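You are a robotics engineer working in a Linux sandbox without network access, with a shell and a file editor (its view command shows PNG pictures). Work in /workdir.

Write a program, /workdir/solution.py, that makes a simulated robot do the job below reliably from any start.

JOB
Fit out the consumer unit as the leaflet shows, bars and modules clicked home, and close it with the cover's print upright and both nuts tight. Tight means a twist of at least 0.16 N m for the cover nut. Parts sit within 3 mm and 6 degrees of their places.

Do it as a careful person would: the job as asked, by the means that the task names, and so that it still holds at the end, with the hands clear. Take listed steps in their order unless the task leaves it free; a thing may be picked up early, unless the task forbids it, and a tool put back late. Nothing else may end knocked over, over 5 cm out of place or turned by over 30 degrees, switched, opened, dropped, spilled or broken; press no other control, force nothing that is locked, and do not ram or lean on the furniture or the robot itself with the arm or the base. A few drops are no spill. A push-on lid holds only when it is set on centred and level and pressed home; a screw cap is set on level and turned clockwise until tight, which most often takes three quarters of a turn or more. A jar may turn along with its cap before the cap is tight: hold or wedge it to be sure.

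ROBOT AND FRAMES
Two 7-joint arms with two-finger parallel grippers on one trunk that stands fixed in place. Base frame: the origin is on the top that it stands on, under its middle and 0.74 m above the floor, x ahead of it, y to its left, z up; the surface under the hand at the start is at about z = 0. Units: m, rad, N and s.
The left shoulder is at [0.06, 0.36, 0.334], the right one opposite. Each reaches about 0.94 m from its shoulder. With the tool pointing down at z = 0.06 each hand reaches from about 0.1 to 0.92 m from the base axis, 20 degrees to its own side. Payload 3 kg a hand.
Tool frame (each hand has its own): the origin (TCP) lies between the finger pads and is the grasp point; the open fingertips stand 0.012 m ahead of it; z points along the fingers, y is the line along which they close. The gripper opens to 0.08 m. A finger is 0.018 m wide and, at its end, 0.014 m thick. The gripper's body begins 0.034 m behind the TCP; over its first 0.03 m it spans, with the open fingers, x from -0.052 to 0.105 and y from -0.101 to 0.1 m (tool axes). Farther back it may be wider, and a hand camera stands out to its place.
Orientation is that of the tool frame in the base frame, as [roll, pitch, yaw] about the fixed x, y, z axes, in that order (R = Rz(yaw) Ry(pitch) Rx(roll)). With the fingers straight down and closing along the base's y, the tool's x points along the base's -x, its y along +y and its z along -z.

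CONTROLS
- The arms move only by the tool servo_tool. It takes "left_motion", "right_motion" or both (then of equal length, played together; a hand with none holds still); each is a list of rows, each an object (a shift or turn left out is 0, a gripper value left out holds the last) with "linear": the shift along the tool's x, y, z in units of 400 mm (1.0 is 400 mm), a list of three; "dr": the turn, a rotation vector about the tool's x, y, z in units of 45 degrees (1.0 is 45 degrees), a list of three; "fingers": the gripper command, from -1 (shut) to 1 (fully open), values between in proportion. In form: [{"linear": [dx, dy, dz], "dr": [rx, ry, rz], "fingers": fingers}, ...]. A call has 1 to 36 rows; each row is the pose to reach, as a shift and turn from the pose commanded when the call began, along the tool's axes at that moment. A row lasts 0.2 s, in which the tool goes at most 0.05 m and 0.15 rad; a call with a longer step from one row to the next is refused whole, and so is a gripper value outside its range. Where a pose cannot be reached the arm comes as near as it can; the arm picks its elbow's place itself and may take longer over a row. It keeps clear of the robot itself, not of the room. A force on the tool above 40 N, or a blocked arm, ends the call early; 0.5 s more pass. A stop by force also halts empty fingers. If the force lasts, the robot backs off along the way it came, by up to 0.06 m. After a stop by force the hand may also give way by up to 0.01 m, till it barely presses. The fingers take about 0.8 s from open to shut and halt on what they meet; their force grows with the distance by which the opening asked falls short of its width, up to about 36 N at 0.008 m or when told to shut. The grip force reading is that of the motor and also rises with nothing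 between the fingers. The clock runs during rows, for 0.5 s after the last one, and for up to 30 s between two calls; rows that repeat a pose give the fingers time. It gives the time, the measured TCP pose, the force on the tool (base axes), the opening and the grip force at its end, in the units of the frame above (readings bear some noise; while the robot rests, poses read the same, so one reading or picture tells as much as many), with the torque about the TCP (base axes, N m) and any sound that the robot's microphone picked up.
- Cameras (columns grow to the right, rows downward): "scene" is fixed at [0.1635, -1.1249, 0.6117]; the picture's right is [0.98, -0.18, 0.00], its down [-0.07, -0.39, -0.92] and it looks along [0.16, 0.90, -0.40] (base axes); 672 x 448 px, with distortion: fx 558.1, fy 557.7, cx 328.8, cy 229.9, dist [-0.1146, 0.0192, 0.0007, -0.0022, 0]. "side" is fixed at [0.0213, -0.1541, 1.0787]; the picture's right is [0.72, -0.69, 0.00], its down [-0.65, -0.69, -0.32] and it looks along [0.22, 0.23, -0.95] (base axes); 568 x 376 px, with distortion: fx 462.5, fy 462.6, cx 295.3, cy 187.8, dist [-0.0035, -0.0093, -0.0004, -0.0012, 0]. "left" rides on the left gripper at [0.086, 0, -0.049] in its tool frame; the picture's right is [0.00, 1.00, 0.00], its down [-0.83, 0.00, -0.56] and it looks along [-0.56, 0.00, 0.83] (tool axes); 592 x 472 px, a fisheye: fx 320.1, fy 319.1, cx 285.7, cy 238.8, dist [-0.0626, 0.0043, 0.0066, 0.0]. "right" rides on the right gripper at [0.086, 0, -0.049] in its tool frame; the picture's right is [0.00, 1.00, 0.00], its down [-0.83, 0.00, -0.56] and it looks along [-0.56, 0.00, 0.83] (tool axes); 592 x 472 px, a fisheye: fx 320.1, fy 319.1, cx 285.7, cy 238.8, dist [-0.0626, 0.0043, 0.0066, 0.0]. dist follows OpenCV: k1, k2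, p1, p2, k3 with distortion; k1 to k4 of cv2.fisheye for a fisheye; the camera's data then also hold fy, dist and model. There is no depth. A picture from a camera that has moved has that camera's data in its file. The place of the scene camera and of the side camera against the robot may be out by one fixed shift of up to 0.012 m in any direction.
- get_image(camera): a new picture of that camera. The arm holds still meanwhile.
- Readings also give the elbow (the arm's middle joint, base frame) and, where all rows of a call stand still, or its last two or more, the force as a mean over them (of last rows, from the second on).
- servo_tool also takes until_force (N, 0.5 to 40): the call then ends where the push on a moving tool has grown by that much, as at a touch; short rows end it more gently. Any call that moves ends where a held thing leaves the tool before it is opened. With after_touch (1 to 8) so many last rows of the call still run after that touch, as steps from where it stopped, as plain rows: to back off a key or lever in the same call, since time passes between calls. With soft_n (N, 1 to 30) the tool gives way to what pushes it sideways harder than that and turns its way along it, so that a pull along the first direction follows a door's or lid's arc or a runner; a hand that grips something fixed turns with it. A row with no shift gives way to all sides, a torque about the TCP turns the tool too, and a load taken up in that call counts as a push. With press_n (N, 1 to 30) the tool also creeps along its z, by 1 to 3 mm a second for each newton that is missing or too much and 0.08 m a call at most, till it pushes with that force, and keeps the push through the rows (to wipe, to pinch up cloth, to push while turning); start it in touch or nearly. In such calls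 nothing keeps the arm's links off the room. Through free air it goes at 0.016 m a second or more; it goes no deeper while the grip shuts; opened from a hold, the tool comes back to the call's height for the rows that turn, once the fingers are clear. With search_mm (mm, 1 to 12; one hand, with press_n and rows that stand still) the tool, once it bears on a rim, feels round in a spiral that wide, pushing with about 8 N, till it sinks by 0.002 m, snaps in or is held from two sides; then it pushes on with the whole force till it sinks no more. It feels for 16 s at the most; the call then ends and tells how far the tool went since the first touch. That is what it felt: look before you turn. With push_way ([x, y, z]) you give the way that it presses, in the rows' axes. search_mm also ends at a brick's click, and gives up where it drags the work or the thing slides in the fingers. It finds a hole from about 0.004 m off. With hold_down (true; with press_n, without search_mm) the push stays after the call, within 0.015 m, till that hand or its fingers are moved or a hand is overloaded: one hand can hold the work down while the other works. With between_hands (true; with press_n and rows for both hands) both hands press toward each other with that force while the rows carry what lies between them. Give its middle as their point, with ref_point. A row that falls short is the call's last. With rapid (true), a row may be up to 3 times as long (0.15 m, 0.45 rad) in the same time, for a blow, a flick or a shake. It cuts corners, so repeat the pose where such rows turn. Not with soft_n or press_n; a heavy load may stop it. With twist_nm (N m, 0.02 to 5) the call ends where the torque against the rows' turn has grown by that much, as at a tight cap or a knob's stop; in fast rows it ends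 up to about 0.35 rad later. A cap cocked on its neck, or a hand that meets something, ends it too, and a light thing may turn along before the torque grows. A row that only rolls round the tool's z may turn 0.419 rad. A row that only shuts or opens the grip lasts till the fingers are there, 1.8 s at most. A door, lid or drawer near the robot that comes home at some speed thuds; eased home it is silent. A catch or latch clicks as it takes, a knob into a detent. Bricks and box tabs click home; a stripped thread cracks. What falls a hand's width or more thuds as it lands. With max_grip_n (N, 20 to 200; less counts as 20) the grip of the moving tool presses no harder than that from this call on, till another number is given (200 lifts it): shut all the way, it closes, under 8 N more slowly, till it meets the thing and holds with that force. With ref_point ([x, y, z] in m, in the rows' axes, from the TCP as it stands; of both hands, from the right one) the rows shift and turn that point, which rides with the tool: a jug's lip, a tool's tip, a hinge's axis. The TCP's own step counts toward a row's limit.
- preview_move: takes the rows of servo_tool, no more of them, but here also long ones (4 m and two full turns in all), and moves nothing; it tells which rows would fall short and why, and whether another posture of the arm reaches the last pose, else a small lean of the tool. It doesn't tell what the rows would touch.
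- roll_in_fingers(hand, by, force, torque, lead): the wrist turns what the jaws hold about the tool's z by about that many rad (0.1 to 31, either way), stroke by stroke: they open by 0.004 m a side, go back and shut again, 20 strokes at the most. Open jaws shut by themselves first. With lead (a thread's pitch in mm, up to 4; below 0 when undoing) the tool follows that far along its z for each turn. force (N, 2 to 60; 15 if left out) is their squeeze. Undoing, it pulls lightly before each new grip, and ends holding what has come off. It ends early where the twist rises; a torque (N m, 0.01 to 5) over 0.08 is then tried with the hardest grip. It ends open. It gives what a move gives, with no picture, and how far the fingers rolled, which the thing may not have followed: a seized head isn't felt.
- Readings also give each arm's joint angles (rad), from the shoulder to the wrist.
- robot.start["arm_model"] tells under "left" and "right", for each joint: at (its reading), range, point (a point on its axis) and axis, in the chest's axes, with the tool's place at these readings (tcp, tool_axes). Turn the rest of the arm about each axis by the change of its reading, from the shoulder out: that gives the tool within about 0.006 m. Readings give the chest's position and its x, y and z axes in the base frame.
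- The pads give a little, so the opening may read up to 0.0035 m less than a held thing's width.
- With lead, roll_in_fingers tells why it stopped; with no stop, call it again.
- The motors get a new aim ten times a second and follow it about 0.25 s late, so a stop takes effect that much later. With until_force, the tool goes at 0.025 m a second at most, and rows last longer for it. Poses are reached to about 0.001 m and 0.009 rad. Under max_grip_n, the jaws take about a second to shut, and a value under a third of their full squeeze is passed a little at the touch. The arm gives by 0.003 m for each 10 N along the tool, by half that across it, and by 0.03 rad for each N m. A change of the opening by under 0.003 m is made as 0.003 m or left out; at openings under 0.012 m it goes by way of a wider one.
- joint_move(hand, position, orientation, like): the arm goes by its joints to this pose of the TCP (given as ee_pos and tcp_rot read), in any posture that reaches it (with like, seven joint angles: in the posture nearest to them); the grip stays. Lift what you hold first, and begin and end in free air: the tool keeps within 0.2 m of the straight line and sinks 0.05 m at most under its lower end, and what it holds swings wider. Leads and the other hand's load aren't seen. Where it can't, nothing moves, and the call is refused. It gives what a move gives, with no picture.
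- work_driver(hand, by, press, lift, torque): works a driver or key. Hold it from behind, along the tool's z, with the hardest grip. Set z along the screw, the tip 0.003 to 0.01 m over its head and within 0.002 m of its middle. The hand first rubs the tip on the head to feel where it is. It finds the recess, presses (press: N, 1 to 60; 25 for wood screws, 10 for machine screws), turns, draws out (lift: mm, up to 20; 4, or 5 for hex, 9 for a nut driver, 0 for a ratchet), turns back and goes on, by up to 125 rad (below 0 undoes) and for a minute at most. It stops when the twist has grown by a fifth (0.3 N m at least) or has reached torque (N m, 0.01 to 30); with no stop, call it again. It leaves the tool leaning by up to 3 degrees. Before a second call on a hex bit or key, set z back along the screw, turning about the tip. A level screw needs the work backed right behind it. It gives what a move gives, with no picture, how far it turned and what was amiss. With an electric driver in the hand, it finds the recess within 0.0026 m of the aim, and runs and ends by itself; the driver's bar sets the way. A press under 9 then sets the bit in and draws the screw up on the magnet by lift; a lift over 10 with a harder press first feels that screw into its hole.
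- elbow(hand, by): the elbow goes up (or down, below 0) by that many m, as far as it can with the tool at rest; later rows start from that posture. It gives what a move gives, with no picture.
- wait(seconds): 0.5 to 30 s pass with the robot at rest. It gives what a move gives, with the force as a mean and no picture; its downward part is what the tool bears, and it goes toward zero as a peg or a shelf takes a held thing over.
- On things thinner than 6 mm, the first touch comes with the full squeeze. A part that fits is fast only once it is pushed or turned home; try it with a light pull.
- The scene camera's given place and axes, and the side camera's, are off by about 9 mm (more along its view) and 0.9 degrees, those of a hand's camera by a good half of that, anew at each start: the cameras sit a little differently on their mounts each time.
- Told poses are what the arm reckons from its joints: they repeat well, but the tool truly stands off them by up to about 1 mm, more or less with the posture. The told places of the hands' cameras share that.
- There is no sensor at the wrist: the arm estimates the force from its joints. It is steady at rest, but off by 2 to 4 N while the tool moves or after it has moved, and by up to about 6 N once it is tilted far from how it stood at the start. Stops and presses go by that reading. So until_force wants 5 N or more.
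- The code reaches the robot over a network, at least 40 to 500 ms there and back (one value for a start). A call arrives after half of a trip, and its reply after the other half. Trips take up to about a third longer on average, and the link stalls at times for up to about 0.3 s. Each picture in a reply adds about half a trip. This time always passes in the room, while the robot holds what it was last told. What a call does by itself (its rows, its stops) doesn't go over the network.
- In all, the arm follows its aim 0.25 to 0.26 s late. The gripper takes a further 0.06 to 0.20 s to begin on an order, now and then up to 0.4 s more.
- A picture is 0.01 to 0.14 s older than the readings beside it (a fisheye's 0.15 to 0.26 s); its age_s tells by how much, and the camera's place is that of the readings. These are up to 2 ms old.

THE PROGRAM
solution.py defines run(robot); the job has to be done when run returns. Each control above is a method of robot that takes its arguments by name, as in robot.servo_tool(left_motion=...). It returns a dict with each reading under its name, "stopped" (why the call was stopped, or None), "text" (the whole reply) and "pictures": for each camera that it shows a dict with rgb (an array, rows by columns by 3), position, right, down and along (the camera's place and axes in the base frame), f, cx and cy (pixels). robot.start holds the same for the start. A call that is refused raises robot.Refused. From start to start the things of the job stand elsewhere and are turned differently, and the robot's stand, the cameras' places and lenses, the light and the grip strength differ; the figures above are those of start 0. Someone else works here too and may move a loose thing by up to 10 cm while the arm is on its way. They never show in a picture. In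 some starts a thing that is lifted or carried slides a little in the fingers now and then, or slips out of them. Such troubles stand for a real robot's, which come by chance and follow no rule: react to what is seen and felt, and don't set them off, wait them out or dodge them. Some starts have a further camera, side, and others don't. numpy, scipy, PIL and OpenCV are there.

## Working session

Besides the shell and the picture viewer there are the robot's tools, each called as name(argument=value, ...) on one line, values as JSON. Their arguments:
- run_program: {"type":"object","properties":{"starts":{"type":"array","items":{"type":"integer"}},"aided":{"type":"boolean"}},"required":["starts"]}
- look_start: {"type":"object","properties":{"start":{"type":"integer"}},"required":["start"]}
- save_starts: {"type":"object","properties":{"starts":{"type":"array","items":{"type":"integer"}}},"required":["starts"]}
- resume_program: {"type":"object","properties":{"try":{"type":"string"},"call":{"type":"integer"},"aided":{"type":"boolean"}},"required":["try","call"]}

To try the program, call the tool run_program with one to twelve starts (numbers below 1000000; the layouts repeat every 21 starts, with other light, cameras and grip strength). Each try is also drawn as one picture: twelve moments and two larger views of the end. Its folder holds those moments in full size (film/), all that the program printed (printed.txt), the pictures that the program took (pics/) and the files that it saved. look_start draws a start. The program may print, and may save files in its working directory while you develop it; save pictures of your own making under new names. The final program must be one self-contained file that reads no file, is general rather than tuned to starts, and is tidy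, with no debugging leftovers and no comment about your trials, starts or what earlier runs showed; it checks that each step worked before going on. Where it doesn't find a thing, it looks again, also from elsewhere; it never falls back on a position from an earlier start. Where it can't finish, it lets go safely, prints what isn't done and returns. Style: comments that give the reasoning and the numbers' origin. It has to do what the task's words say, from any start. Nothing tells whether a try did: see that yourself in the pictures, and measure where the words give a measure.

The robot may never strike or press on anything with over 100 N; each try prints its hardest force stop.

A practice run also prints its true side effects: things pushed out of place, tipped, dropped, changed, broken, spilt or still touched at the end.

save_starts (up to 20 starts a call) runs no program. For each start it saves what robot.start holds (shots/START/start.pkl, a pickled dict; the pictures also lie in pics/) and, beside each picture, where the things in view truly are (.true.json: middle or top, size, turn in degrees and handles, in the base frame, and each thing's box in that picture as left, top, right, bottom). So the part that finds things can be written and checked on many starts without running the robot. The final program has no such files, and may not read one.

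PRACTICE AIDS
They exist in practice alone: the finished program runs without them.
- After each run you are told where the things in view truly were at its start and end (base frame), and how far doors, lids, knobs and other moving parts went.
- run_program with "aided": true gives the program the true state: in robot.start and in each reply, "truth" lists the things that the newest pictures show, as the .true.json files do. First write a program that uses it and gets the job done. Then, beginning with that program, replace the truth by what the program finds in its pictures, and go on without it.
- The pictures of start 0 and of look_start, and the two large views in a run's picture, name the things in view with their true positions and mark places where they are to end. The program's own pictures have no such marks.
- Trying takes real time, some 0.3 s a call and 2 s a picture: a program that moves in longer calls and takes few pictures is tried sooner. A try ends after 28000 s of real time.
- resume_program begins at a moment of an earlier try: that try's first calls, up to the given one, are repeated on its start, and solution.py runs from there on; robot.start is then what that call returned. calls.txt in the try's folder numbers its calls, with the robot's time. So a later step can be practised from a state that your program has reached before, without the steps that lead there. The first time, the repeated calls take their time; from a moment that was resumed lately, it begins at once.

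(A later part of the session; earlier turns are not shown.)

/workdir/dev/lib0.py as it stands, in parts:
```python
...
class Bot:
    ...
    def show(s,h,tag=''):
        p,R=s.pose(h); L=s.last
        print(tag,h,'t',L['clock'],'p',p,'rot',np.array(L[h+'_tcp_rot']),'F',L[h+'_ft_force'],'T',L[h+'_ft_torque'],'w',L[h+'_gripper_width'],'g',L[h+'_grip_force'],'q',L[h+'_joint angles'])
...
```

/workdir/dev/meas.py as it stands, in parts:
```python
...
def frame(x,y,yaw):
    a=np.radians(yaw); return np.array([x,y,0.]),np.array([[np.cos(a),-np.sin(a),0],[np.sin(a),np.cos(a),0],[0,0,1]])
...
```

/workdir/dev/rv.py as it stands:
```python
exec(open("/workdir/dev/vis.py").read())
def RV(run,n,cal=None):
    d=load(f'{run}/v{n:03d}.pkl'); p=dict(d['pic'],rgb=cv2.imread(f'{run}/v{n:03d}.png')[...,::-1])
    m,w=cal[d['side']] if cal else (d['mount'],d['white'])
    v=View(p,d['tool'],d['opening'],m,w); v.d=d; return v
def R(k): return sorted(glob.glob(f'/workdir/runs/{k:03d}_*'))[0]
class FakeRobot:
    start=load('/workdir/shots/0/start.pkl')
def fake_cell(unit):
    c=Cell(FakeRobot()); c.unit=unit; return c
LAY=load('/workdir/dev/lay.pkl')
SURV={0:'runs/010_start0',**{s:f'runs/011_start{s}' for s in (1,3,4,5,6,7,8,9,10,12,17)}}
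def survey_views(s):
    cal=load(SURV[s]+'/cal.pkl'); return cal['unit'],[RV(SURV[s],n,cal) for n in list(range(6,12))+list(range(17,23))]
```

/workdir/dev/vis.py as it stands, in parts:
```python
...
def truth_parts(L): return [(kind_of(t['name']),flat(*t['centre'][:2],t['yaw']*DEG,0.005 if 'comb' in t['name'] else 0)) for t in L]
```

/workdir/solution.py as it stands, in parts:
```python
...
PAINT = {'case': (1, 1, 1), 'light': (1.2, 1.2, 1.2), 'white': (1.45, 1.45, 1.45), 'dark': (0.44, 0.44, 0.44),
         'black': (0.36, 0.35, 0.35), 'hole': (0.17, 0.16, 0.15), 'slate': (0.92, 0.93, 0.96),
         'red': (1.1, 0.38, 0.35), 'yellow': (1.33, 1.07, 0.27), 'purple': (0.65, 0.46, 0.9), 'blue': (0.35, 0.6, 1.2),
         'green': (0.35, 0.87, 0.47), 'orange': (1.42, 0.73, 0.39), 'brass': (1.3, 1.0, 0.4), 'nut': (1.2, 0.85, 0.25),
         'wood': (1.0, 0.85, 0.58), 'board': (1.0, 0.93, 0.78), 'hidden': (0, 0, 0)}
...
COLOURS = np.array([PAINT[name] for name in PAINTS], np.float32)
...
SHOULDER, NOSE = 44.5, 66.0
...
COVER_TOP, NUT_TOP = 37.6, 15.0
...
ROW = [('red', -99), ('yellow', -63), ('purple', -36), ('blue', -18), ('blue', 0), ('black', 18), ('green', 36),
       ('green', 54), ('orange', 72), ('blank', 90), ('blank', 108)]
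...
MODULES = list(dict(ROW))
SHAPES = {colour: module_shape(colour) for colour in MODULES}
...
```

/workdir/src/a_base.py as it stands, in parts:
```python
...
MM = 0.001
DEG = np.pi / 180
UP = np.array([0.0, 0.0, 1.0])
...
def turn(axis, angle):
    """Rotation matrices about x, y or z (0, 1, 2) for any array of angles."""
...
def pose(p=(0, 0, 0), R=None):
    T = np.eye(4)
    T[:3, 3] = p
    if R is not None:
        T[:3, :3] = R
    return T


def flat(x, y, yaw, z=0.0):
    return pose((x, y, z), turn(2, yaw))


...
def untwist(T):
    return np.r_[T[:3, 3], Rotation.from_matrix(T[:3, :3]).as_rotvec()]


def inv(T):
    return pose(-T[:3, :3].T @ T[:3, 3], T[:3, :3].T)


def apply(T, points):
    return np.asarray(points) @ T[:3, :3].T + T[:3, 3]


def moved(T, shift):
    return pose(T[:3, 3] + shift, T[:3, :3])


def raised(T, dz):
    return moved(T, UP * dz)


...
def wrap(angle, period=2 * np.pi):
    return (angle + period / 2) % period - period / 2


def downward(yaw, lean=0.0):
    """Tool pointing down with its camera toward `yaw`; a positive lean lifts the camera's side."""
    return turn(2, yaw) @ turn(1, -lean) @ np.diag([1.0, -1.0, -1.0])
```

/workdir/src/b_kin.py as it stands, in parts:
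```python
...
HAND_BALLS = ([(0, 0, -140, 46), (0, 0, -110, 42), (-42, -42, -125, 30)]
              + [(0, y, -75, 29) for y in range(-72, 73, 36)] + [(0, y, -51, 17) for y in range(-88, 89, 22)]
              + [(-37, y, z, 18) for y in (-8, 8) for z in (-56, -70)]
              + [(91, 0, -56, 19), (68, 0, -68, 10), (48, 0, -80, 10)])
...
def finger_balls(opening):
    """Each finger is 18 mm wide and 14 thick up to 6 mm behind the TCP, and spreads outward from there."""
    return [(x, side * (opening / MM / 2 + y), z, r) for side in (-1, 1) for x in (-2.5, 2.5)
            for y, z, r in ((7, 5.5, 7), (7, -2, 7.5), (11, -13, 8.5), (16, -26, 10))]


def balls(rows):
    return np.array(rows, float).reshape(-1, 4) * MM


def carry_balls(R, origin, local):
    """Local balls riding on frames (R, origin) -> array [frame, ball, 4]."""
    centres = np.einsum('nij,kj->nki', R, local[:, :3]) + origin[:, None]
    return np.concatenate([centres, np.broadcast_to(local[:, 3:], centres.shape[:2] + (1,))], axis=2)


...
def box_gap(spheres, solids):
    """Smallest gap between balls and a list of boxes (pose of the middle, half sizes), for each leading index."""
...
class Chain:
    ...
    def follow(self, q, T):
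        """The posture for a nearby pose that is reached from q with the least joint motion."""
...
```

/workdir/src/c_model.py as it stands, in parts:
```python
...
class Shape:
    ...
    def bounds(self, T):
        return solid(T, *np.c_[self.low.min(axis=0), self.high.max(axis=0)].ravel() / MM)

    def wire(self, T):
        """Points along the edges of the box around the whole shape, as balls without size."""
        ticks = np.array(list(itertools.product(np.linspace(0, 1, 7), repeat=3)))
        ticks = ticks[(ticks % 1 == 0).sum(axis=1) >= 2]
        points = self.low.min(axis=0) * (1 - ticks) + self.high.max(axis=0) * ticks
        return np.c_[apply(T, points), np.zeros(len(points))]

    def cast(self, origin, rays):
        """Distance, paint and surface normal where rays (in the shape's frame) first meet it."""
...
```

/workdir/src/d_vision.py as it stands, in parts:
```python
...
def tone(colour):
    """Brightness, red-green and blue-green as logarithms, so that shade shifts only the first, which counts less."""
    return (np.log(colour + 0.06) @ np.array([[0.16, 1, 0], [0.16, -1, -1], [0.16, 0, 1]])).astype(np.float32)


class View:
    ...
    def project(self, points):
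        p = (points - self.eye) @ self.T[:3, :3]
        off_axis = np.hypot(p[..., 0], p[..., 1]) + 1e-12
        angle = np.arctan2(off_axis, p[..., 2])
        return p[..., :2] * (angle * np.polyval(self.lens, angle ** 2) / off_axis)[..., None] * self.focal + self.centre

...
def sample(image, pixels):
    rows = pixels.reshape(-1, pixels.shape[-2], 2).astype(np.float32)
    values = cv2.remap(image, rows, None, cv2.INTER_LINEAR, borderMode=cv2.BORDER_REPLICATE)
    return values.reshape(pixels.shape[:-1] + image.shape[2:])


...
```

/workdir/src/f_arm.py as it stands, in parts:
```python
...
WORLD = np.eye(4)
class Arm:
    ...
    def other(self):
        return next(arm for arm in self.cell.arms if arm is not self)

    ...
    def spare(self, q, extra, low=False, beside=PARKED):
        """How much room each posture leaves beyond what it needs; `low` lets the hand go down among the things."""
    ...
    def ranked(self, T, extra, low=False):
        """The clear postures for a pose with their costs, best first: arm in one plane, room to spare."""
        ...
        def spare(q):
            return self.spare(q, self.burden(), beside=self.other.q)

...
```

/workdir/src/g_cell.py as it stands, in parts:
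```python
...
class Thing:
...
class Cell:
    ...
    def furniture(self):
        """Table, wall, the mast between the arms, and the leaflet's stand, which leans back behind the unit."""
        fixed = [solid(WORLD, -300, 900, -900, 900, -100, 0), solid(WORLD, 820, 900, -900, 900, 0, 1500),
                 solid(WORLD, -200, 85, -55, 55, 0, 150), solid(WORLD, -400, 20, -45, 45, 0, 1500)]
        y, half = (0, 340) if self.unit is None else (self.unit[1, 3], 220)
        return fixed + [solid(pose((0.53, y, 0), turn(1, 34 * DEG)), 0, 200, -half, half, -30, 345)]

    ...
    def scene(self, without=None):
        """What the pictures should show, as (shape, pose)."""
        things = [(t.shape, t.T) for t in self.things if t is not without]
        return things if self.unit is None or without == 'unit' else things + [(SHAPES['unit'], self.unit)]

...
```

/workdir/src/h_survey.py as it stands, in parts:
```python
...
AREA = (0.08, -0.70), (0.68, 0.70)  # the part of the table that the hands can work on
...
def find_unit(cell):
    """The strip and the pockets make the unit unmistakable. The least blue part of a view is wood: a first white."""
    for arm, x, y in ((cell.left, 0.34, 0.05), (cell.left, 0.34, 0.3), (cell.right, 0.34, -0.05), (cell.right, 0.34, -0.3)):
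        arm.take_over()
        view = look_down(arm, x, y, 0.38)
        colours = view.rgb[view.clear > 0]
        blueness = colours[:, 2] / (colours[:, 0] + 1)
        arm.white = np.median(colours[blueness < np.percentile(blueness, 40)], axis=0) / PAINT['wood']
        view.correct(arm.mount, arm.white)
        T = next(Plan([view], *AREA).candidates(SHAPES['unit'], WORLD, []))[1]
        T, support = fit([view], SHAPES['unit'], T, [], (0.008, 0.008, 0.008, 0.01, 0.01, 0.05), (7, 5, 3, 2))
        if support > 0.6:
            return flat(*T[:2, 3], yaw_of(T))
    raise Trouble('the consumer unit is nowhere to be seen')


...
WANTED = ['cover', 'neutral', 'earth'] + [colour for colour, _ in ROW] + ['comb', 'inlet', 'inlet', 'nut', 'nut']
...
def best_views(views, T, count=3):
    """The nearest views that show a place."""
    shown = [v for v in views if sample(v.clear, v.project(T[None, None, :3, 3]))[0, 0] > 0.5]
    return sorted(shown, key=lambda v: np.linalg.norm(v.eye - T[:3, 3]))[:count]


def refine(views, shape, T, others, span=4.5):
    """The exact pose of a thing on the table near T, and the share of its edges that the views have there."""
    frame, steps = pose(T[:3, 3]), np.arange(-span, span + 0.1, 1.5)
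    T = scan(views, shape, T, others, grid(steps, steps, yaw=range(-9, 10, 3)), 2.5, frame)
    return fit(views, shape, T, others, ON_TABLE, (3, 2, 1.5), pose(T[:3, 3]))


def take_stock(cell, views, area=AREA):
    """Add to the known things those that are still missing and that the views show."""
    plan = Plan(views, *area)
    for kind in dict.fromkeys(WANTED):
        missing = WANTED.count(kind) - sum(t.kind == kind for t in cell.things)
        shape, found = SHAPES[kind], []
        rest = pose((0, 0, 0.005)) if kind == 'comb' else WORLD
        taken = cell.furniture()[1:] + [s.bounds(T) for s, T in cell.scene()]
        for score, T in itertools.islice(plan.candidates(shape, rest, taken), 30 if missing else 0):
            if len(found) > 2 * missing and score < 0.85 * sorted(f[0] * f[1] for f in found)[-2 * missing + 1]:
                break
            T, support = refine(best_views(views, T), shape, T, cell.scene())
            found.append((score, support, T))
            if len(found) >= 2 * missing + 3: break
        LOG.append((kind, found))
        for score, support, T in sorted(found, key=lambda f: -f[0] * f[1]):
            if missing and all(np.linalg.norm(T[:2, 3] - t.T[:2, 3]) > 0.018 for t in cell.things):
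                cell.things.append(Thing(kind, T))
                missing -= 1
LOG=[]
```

```bash
cd /workdir; cat > src/e_find.py <<'EOF'


# ---------------------------------------------------------------- finding things anywhere on the table

SPOT = 2.5 * MM
TONE_SPREAD = np.array([0.18, 0.1, 0.13], np.float32)  # how far a tone strays between lights and cameras


def pattern(shape, rest):
    """A shape from above, as groups of points of one height and paint, and a ring of free air (paint None)."""
    corners = shape.wire(rest)[:, :3]
    low, high = corners.min(axis=0) - 6 * MM, corners.max(axis=0) + 6 * MM
    x, y = np.meshgrid(np.arange(low[0], high[0], MM), np.arange(low[1], high[1], MM))
    tops = np.c_[x.ravel(), y.ravel(), np.ones(x.size)]
    depth, paint, _ = shape.cast(apply(inv(rest), tops), np.tile(-rest[2, :3], (x.size, 1)))
    inside = np.isfinite(depth)
    level = np.round((1 - np.where(inside, depth, 1)) / (3 * MM))
    groups = {(z, p): inside & (level == z) & (paint == p) for z, p in set(zip(level[inside], paint[inside]))}
    apart = cv2.distanceTransform((~inside).reshape(x.shape).astype(np.uint8), cv2.DIST_L2, 3).ravel()
    groups[round(0.6 * level.max()), None] = (apart > 2.5) & (apart < 6)
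    cores = {key: cv2.erode(g.reshape(x.shape).astype(np.uint8), np.ones((2, 2))).ravel() > 0 for key, g in groups.items()}
    return [(z * 3 * MM, p, tops[core, :2]) for (z, p), core in cores.items() if core.sum() >= 12]


class Plan:
    """Views merged on level planes: how much each spot at some height looks like a paint, or like free air."""

    def __init__(self, views, low, high):
        self.views, self.maps = views, {}
        self.spots = np.dstack(np.meshgrid(*(np.arange(a, b, SPOT) for a, b in zip(low, high))))

    def level(self, z):
        return np.dstack([self.spots, np.full(self.spots.shape[:2], z)])

    def map(self, z, paint):
        if (z, paint) not in self.maps:
            points, wood = self.level(z), tone(np.array(PAINT['wood']))
            wanted = wood if paint is None else tone(COLOURS[paint])
            spread = TONE_SPREAD + 0.2 * np.abs(wanted - wood)  # blur mixes in the surroundings
            total, weights, most = np.zeros((3,) + points.shape[:2])
            for view in self.views:
                pixels = view.project(points)
                clear = sample(view.clear, pixels) * (view.eye[2] > z + 0.02)
                like = clear / (1 + (((sample(view.tones, pixels) - wanted) / spread) ** 2).sum(axis=-1) / 6) ** 3
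                # Near and steep views are the sharpest and the least hidden.
                weight = (view.eye[2] - z) ** 4 / ((points - view.eye) ** 2).sum(axis=-1) ** 4
                total, weights, most = total + like * weight, weights + clear * weight, np.maximum(most, like)
            # Air is free if any view sees the table through it.
            self.maps[z, paint] = (most if paint is None else total / (weights + 1e-3)).astype(np.float32)
        return self.maps[z, paint]

    def outside(self, solids):
        points = self.level(0.005).reshape(-1, 3)
        inside = [(np.abs(apply(inv(T), points)) < half).all(axis=1) for T, half in solids]
        return ~np.any(inside, axis=0).reshape(self.spots.shape[:2])

    def candidates(self, shape, rest, taken):
        """Places outside the boxes `taken` for a shape that rests so, best first: (score from 0 to 1, pose)."""
        groups, yaws = pattern(shape, rest), np.arange(0, 360, 5) * DEG
        # A small mark tells as much about a thing's kind as a large plain face.
        weights = np.array([min(len(points), 200) ** 0.5 for *_, points in groups])
        reach = int(max(np.linalg.norm(points, axis=1).max() for *_, points in groups) / SPOT) + 1
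        bins = (np.arange(-reach, reach + 2) - 0.5) * SPOT
        scores = np.zeros(yaws.shape + self.spots.shape[:2], np.float32)
        for score, R in zip(scores, turn(2, yaws)[:, :2, :2]):
            for (z, paint, points), weight in zip(groups, weights / weights.sum()):
                kernel = np.histogram2d(*(R @ points[:2000 * (len(points) // 2000 + 1):len(points) // 2000 + 1].T)[::-1], bins)[0]
                score += weight * np.log(cv2.filter2D(self.map(z, paint), -1, kernel / kernel.sum()) + 0.05)
        scores = np.exp(scores) * self.outside(taken)
        while scores.max() > 0:
            k, row, column = np.unravel_index(scores.argmax(), scores.shape)
            yield scores[k, row, column], flat(*self.spots[row, column], yaws[k]) @ rest
            alike = np.abs(wrap(yaws - yaws[k])) < 150 * DEG  # turned end for end, it is another candidate
            scores[alike, max(row - 7, 0):row + 8, max(column - 7, 0):column + 8] = 0
EOF
python3 - <<'EOF'
s=open('src/e_find.py').read()
s=s.replace("points[:2000 * (len(points) // 2000 + 1):len(points) // 2000 + 1].T)[::-1], bins)","points.T)[::-1], bins)")
s=s.replace("tops[core, :2]) for (z, p)","tops[core, :2][::core.sum() // 1500 + 1]) for (z, p)")
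open('src/e_find.py','w').write(s)
s=open('src/h_survey.py').read()
i=s.index("def take_stock")
s=s[:i]+'''def take_stock(cell, views, area=AREA):
    """Add to the known things those that are still missing and that the views show."""
    plan = Plan(views, *area)
    for kind in dict.fromkeys(WANTED):
        missing = WANTED.count(kind) - sum(t.kind == kind for t in cell.things)
        shape, found = SHAPES[kind], []
        rest = pose((0, 0, 0.005)) if kind == 'comb' else WORLD
        taken = cell.furniture()[1:] + [s.bounds(T) for s, T in cell.scene()]
        for score, T in itertools.islice(plan.candidates(shape, rest, taken), 25 if missing else 0):
            chosen = apart(found)[:missing]
            if score < 0.4 or (len(chosen) == missing and score < 0.88 * min(f[1] for f in chosen)):
                break
            T, support = refine(best_views(views, T), shape, T, cell.scene())
            LOG.append((kind, score, support, T))
            if support > (0.35 if kind == 'nut' else 0.55):
                found.append((score * support, score, T))
        cell.things += [Thing(kind, T) for *_, T in apart(found)[:missing]]


def apart(found):
    """Of findings (merit, ..., pose) for one place, only the best."""
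    kept = []
    for finding in sorted(found, key=lambda f: -f[0]):
        if all(np.linalg.norm(finding[-1][:2, 3] - other[-1][:2, 3]) > 0.018 for other in kept):
            kept.append(finding)
    return kept
LOG=[]
'''
s=s.replace("T = next(Plan([view], *AREA).candidates(SHAPES['unit'], WORLD, []))[1]","T = next(Plan([view], (0.1, y - 0.35), (0.62, y + 0.35)).candidates(SHAPES['unit'], WORLD, cell.furniture()[2:4]))[1]")
open('src/h_survey.py','w').write(s)
EOF
cat > dev/t13.py <<'EOF'
exec(open("dev/rv.py").read())
for s in map(int,sys.argv[1:]):
    LOG.clear(); U,vs=survey_views(s); c=fake_cell(U); t0=time.time(); take_stock(c,vs); print('start',s,round(time.time()-t0,1),'s',len(c.things),len(LOG),end=' ')
    for k in dict.fromkeys(WANTED):
        f=[l[1:] for l in LOG if l[0]==k]; acc=[t.T for t in c.things if t.kind==k]
        if len(acc)<WANTED.count(k): print('MISSING',k,[(round(float(a),2),round(float(b),2)) for a,b,T in f[:4]]); continue
        near=lambda T:min(np.linalg.norm(T[:2,3]-A[:2,3]) for A in acc)
        ok=[(a,b) for a,b,T in f if any(T is A for A in acc)]; no=[(a,b) for a,b,T in f if near(T)>0.045]
        lo=min(ok,key=np.prod); hi=max(no,key=np.prod) if no else (0,0)
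        print(f'{k[:3]} {lo[0]*100:.0f}/{lo[1]*100:.0f}'+(f'!{hi[0]*100:.0f}/{hi[1]*100:.0f}' if no else ''),end=' ')
    print()
    for k,T in truth_parts(LAY[s]):
        cand=[t for t in c.things if t.kind==k]
        if not cand: continue
        t=min(cand,key=lambda t:np.linalg.norm(t.T[:2,3]-T[:2,3])); d=untwist(inv(T)@t.T)
        if np.linalg.norm(d[:2])>0.0025 or abs(wrap(d[5],np.pi if k in('inlet','neutral','earth','comb') else 2*np.pi))>0.08: print('  BAD',k,(d[:2]*1000).round(1),round(d[5]/DEG))
    pickle.dump((U,[(t.kind,t.T) for t in c.things]),open(f'dev/stock{s}.pkl','wb'))
EOF
export OMP_NUM_THREADS=1 OPENBLAS_NUM_THREADS=1; python3 dev/t13.py 0 1 3 4 5 6 > /tmp/a.txt 2>&1 & python3 dev/t13.py 7 8 9 10 12 17 > /tmp/b.txt 2>&1; wait; cat /tmp/a.txt /tmp/b.txt | head -50
```

```text
start 0 56.6 s 19 35 cov 71/99 neu 61/67 ear 57/74 red 70/90 yel 71/90 pur 69/95 blu 67/89 bla 71/93 gre 62/87 ora 63/89 bla 79/94!70/28 com 95/91 inl 89/89 nut 74/48 
start 1 56.3 s 19 41 cov 70/100 neu 57/79 ear 55/79 red 72/93 yel 72/87 pur 69/87 blu 63/85 bla 78/91 gre 66/90 ora 64/91 bla 78/94!70/36 com 97/85 inl 89/88 nut 67/47 
start 3 59.6 s 19 55 cov 78/99 neu 55/80 ear 55/82 red 72/91 yel 67/91 pur 72/91 blu 69/91 bla 77/91 gre 67/87 ora 66/90 bla 73/94!68/38 com 94/88 inl 88/86 nut 74/49 
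start 4 58.8 s 19 38 cov 74/100 neu 55/63 ear 53/74 red 69/86 yel 68/91 pur 68/87 blu 64/94 bla 73/87 gre 67/89 ora 63/85 bla 79/92 com 96/99 inl 91/80 nut 84/45 
start 5 60.2 s 19 38 cov 78/100 neu 57/78 ear 52/86 red 68/91 yel 74/87 pur 71/94 blu 65/84 bla 79/91 gre 63/88 ora 62/89 bla 81/85 com 97/88 inl 91/86 nut 77/48 
start 6 57.8 s 19 36 cov 73/100 neu 57/76 ear 53/76 red 72/93 yel 71/93 pur 61/84 blu 67/87 bla 75/92 gre 61/90 ora 61/87 bla 86/93 com 95/91 inl 82/85 nut 84/43 
start 7 58.6 s 19 50 cov 74/100 neu 56/77 ear 53/63 red 74/92 yel 70/89 pur 72/87 blu 67/91 bla 80/95 gre 68/90 ora 67/92 bla 76/95!72/45 com 95/86 inl 86/90 nut 75/46 
start 8 58.9 s 19 54 cov 75/100 neu 58/79 ear 55/81 red 70/89 yel 66/92 pur 71/92 blu 69/87 bla 72/90 gre 72/90 ora 65/91 bla 72/95!69/42 com 92/99 inl 91/85 nut 75/43 
  BAD inlet [-0.6 -0.2] 5
start 9 59.0 s 19 50 cov 79/100 neu 57/91 ear 54/74 red 67/92 yel 70/85 pur 63/90 blu 67/89 bla 70/84 gre 71/91 ora 57/86 bla 74/90!68/53 com 93/88 inl 86/94 nut 79/52 
start 10 62.1 s 19 59 cov 80/100 neu 52/67 ear 47/69 red 73/88 yel 68/85 pur 68/91 blu 73/90 bla 75/90 gre 67/89 ora 66/94 bla 74/93!73/35 com 93/87 inl 91/87 nut 86/45 
start 12 62.9 s 19 51 cov 80/99 neu 50/62 ear 54/64 red 67/91 yel 73/92 pur 66/88 blu 68/90 bla 68/82 gre 63/87 ora 60/88 bla 76/93!70/36 com 93/91 inl 92/85 nut 76/47 
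  BAD inlet [0.3 0.4] 175
start 17 60.7 s 19 50 cov 69/99 neu 52/78 ear 58/71 red 68/93 yel 71/91 pur 71/94 blu 61/80 bla 63/82!59/26 gre 54/83 ora 61/87 bla 82/94!71/30 com 99/90 inl 89/85 nut 83/48 
  BAD inlet [0.4 0.1] -5
```

```bash
cd /workdir; sed -i '/LOG/d' src/h_survey.py; cat > src/i_grasp.py <<'EOF'


# ---------------------------------------------------------------- choosing a grasp

class Grasp:
    """The tool's pose in a thing's frame, the thing's width there and the opening to come with (mm)."""

    def __init__(self, cost, point, yaw, lean, width, opening, seats=True):
        self.cost, self.seats = cost, seats  # seats: the thing may go home in this grasp, if there is room for the hand
        self.G = pose(np.array(point) * MM, downward(yaw * DEG, lean * DEG))
        self.width, self.opening = width * MM, opening * MM


def grasps(kind):
    """Ways to hold a thing, the plainest first. The odd ones serve only to move it out of a corner."""
    found = []
    for yaw, lean in itertools.product((0, 180), (0, 15, -15, 30, -30, 45, -45, 60, -60)):
        cost = 0.6 * abs(lean)
        aside = np.sin(lean * DEG) * (1 if yaw else -1)  # how far the hand leans over to the thing's right
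        drop = 12 * np.cos(lean * DEG) + 9 * abs(aside)  # the fingers' lowest corner below the TCP
        if kind in MODULES:
            # By the nose, 3 mm above the shoulders, with the fingers clear of the neighbour on the left.
            wide = kind in ('red', 'yellow')
            x = 3 * (not wide) + 7 * aside
            found.append(Grasp(cost, (x, 0, SHOULDER + 3 + drop), yaw, lean, 45, 58, -0.1 < aside < 0.6))
            if abs(lean) > 40:
                found.append(Grasp(cost + 5, (np.sign(aside) * (8 + 9 * wide), 0, SHOULDER + 2 + drop), yaw, lean, 45, 58, False))
            width = 35.6 if wide else 17.6
            found += [Grasp(40 + cost + 0.3 * abs(y), (0, y, z), yaw + 90, lean, width, width + 12, False)
                      for y, z in ((0, 58), (15, 58), (-15, 58), (30, 38), (-30, 38))]
        elif kind in ('neutral', 'earth'):
            for skew, x in itertools.product((0, 15, -15, 30, -30, 45, -45, 55, -55), (0, 15, -15, 30, -30)):
                # Jaws that close askew turn the bar into line; they need room for its slant between them.
                opening = (20 * np.sin(abs(skew) * DEG) + 14) / np.cos(skew * DEG) + 12
                found.append(Grasp(cost + abs(skew) + 0.8 * abs(x), (x, 0, 5.5 + drop), yaw + skew, lean, 14, opening,
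                                   skew == 0 and x == 0 and abs(lean) <= 30))
        elif kind == 'inlet':
            found += [Grasp(cost + abs(skew), (0, 0, 8 + drop), yaw + skew, lean, 13.6, 28 + 0.4 * abs(skew),
                            skew == 0 and abs(lean) <= 30) for skew in (0, 25, -25)]
        elif kind == 'comb' and abs(lean) <= 15:
            found.append(Grasp(cost, (0, 0, 15 + drop), yaw, lean, 8, 24, lean == 0))
        elif kind == 'cover' and abs(lean) <= 30:
            found += [Grasp(cost, (0, y, COVER_TOP + 2.5 + drop), yaw, lean, 12, 30) for y in (-60, 60)]
        elif kind == 'nut' and abs(lean) <= 30:
            found += [Grasp(cost, (0, 0, 7 + drop), yaw + swing, lean, 19, 34, lean == 0) for swing in range(0, 180, 30)]
    return sorted(found, key=lambda g: g.cost)


def hand_gap(poses, opening, solids):
    poses = np.array(poses)
    return box_gap(carry_balls(poses[:, :3, :3], poses[:, :3, 3], balls(HAND_BALLS + finger_balls(opening))), solids).min()


def access(arm, T, opening, solids, load, margin=0.002, straight=False):
    """The best way down to the tool pose T and up again: (cost, posture above, pose above), or None.

    `load` are points of what the hand brings or takes, in the tool frame. A `straight` way is upright.
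    """
    if hand_gap([T], opening, solids) < margin:
        return None
    fingers = balls(finger_balls(opening))
    outward = (T[:3, 3] - arm.chain.shoulder) * [1, 1, 0]
    ways = [UP] if straight else [UP, UP - 0.7 * T[:3, 2], UP + 0.6 * outward / np.linalg.norm(outward)]
    options, tried = arm.ranked(T, fingers, low=True), []
    for cost, start in options:
        if len(tried) > 3 or any(np.abs(start - q).max() < 0.3 for q in tried):
            continue
        tried.append(start)
        for way in ways:
            q = start
            for rise in np.arange(0.015, 0.25, 0.015):
                above = moved(T, way / way[2] * rise)
                q = arm.chain.follow(q, above)
                if (arm.spare(q[None], fingers, low=True)[0] < 0 or hand_gap([above], opening, solids) < margin
                        or box_gap(carry_balls(above[None, :3, :3], above[None, :3, 3], load), solids)[0] < -0.001):
                    break
                if rise > 0.055 and arm.spare(q[None], np.r_[fingers, load])[0] > 0.002:
                    return cost + 5 * (way is not UP), q, above
    return None


class Choice:
    """An arm and a grasp for a thing, with the way to it."""

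    def __init__(self, cost, arm, grasp, way):
        self.cost, self.arm, self.grasp, self.posture, self.above = cost, arm, grasp, way[1], way[2]


def twins(kind, T):
    """The poses in which a thing looks and works the same."""
    count = {'nut': 12, 'neutral': 2, 'earth': 2, 'inlet': 2, 'comb': 2}.get(kind, 1)
    return [T @ flat(0, 0, 2 * np.pi * i / count) for i in range(count)]


def delivery(arm, thing, held, width, goal, margin=-0.0005):
    """The best way to bring a held thing down to `goal`: (cost, posture above, pose above, goal), or None."""
    solids, load = arm.cell.solids(without=thing), thing.shape.wire(held)
    ways = []
    for twin in twins(thing.kind, goal):
        way = access(arm, twin @ inv(held), width, solids, np.zeros((1, 4)), margin, straight=True)
        if way:
            q, above = way[1:]
            for _ in range(10):
                if arm.spare(q[None], np.r_[balls(finger_balls(width)), load])[0] > 0.002:
                    ways.append((way[0], q, above, twin))
                    break
                above = raised(above, 0.015)
                q = arm.chain.follow(q, above)
    return min(ways, key=lambda w: w[0], default=None)


def choose(cell, thing, T, goal=None, barred=()):
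    """The best grasp on a thing at T; with a goal, one in which it can also go home there."""
    solids, best = cell.solids(without=thing), None
    for index, grasp in enumerate(grasps(thing.kind)):
        if best and grasp.cost > best.cost - 8:
            break
        for arm in cell.arms:
            if (arm.side, index) in barred or (goal is not None and not grasp.seats):
                continue
            way = access(arm, T @ grasp.G, grasp.opening, solids, thing.shape.wire(inv(grasp.G)))
            home = way and (goal is None and (0,) or delivery(arm, thing, inv(grasp.G), grasp.width, goal))
            if home:
                cost = grasp.cost + way[0] + home[0] + 20 * np.linalg.norm(T[:2, 3] - arm.chain.shoulder[:2])
                if best is None or cost < best.cost:
                    best = Choice(cost, arm, grasp, way)
                    best.key = arm.side, index
    return best
EOF
cat > dev/t16.py <<'EOF'
exec(open("dev/rv.py").read())
STEPS=[('neutral',(-60,62,25)),('earth',(60,62,25)),('inlet',(-60,-88.5,21)),('inlet',(60,-88.5,21))]+[(k,(x,0,22)) for k,x in ROW]
for s in map(int,sys.argv[1:]):
    L=LAY[s]; uy=[t for t in L if 'comb' in t['name']][0]['centre'][1]+0.27; U=flat(0.36,uy,-np.pi/2)
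    c=fake_cell(U); c.things=[Thing(k,T) for k,T in truth_parts(L)]; line=[]; t0=time.time()
    for k,p in STEPS:
        goal=U@pose(np.array(p)*MM); ts=[t for t in c.things if t.kind==k and not t.seated]
        if not ts: continue
        res=[(choose(c,t,t.T,goal),t) for t in ts]; tag=''
        if not any(r[0] for r in res): res=[(choose(c,t,t.T),t) for t in ts]; tag='*'
        ch,t=min(res,key=lambda r:r[0].cost if r[0] else 1e9)
        d=np.hypot(t.T[0,3]-0.06,abs(t.T[1,3])-0.36)
        line.append(f'{k[:3]}{tag}:'+(f'{ch.arm.side[0]}{ch.cost:.0f}/{ch.grasp.cost:.0f}' if ch else f'NONE({d:.3f})'))
        t.T=goal; t.seated=True
    print(s,' '.join(line),round(time.time()-t0),'s',flush=True)
EOF
export OMP_NUM_THREADS=1 OPENBLAS_NUM_THREADS=1; timeout 550 python3 dev/t16.py 0 1 2 3 4 5 6 7 8 9 > /tmp/a.txt 2>&1 & timeout 550 python3 dev/t16.py 10 11 12 13 14 15 16 17 18 19 > /tmp/b.txt 2>&1; wait; cat /tmp/a.txt /tmp/b.txt | head -50
```

```text
0 neu*:l85/57 ear*:l59/15 inl:r20/9 inl:r21/0 red:r12/0 yel:r12/0 pur:l19/0 blu:l14/0 blu*:l44/18 bla:l16/0 gre:l14/0 gre*:r52/36 ora:r12/0 bla:r13/0 17 s
1 neu:r38/9 ear*:r121/88 inl:r17/0 inl*:l34/25 red:r13/0 yel:r13/0 pur*:r71/67 blu:l19/0 blu*:r72/67 bla*:l28/9 gre:l16/0 gre:r24/0 ora:r13/0 bla:l21/0 14 s
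2 neu:r34/0 ear*:r70/39 inl:r10/0 inl:r12/0 red:r14/0 yel:r12/0 pur*:l43/9 blu:l16/0 blu*:r74/67 bla:l25/0 gre*:r32/9 gre*:l33/9 ora:r13/0 bla:r15/0 13 s
3 neu:r18/0 ear*:l74/57 inl:l12/0 inl*:NONE(0.382) red:r16/0 yel:r12/0 pur:l24/0 blu:l15/0 blu*:l37/9 bla:l18/0 gre:l14/0 gre:r34/0 ora:r13/0 bla:l19/0 9 s
4 neu:r17/0 ear*:NONE(0.127) inl:r11/0 inl*:NONE(0.265) red:r17/0 yel:r13/0 pur*:r79/72 blu*:r55/27 blu*:r79/72 bla:r34/0 gre:l17/0 gre:r37/9 ora:r14/0 bla:r42/9 16 s
5 neu:r22/0 ear*:r52/36 inl*:NONE(0.310) inl*:NONE(0.249) red:r19/0 yel:l18/0 pur:r71/18 blu:l24/0 blu:r66/9 bla*:l49/18 gre*:r58/27 gre*:r74/67 ora:l19/0 bla:r18/0 11 s
6 neu:l60/9 ear*:l99/81 inl:r12/0 inl:r36/18 red:r13/0 yel:r12/0 pur:l31/9 blu:r10/0 blu*:l44/9 bla:l17/0 gre:l15/0 gre*:l45/18 ora:r13/0 bla:l22/0 13 s
7 neu:r22/0 ear*:NONE(0.114) inl:r12/0 inl:l31/18 red:r16/0 yel:r14/0 pur*:r74/67 blu:l18/0 blu:r38/0 bla*:l32/9 gre:l15/0 gre*:r73/67 ora:r14/0 bla:r14/0 14 s
8 neu:r18/0 ear:r64/9 inl:l15/0 inl*:l40/25 red:r14/0 yel:r12/0 pur*:r75/67 blu:l14/0 blu:r67/9 bla*:l32/9 gre:r43/18 gre*:l48/18 ora:r14/0 bla:r16/0 7 s
9 neu:r17/0 ear:l32/18 inl:l20/0 inl*:NONE(0.336) red:r18/0 yel:l17/0 pur:r70/18 blu*:r75/67 blu*:NONE(0.146) bla*:r72/67 gre:r69/18 gre*:r72/67 ora:r21/0 bla:r25/0 10 s
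10 neu*:r62/39 ear*:NONE(0.201) inl:l12/0 inl:r51/18 red:r17/0 yel:r12/0 pur:l36/0 blu:l12/0 blu:l28/0 bla:l14/0 gre:l15/0 gre:r51/18 ora:r13/0 bla:r14/0 12 s
11 neu:r32/9 ear*:r155/97 inl:r13/0 inl:l19/0 red:r15/0 yel:r12/0 pur*:r76/72 blu:l21/0 blu*:r42/27 bla*:r74/67 gre:r15/0 gre:l17/0 ora:l18/0 bla:r24/0 15 s
12 neu*:l96/69 ear*:NONE(0.123) inl:r12/0 inl:r18/0 red:r13/0 yel:r13/0 pur*:l40/9 blu:r9/0 blu:l24/0 bla:l26/0 gre:l14/0 gre:r83/18 ora:r13/0 bla:r15/0 15 s
13 neu:r60/18 ear*:l52/15 inl:r13/0 inl:l13/0 red:r12/0 yel:r12/0 pur:l18/0 blu:l13/0 blu*:r78/67 bla:l15/0 gre:r71/18 gre*:r60/40 ora:r12/0 bla:l22/0 9 s
14 neu:r41/9 ear:r67/18 inl:r11/0 inl:l13/0 red:r20/0 yel:r14/0 pur:r59/0 blu:l21/0 blu:r55/9 bla*:r44/9 gre:r49/18 gre*:l35/9 ora:l18/0 bla:r17/0 8 s
15 neu:r34/0 ear*:l87/69 inl:l13/0 inl:r15/0 red:r15/0 yel:r12/0 pur*:r59/36 blu:l14/0 blu*:r77/67 bla:l17/0 gre:l27/0 gre:r39/0 ora:r13/0 bla:r14/0 14 s
16 neu*:r24/12 ear*:l78/66 inl:r9/0 inl*:l34/25 red:r13/0 yel:r12/0 pur*:l27/9 blu:l15/0 blu*:l39/9 bla:l14/0 gre:l25/0 gre:r73/18 ora:r14/0 bla:r16/0 10 s
17 neu:r51/9 ear*:NONE(0.137) inl:r15/0 inl*:NONE(0.330) red:r14/0 yel:r12/0 pur:l19/0 blu:l11/0 blu*:l33/9 bla:l24/0 gre:r11/0 gre*:l37/9 ora:r12/0 bla:r17/0 12 s
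18 neu:r27/9 ear*:l58/42 inl:l9/0 inl:r12/0 red:r14/0 yel:r12/0 pur*:l50/9 blu:l14/0 blu*:r75/67 bla:l21/0 gre:l16/0 gre*:r55/27 ora:r13/0 bla:r15/0 13 s
19 neu:r29/9 ear*:r76/33 inl:r12/0 inl:l13/0 red:r12/0 yel:r13/0 pur*:l38/9 blu:l17/0 blu:r38/0 bla*:l34/9 gre:l14/0 gre:r58/18 ora:r13/0 bla:r14/0 9 s
```

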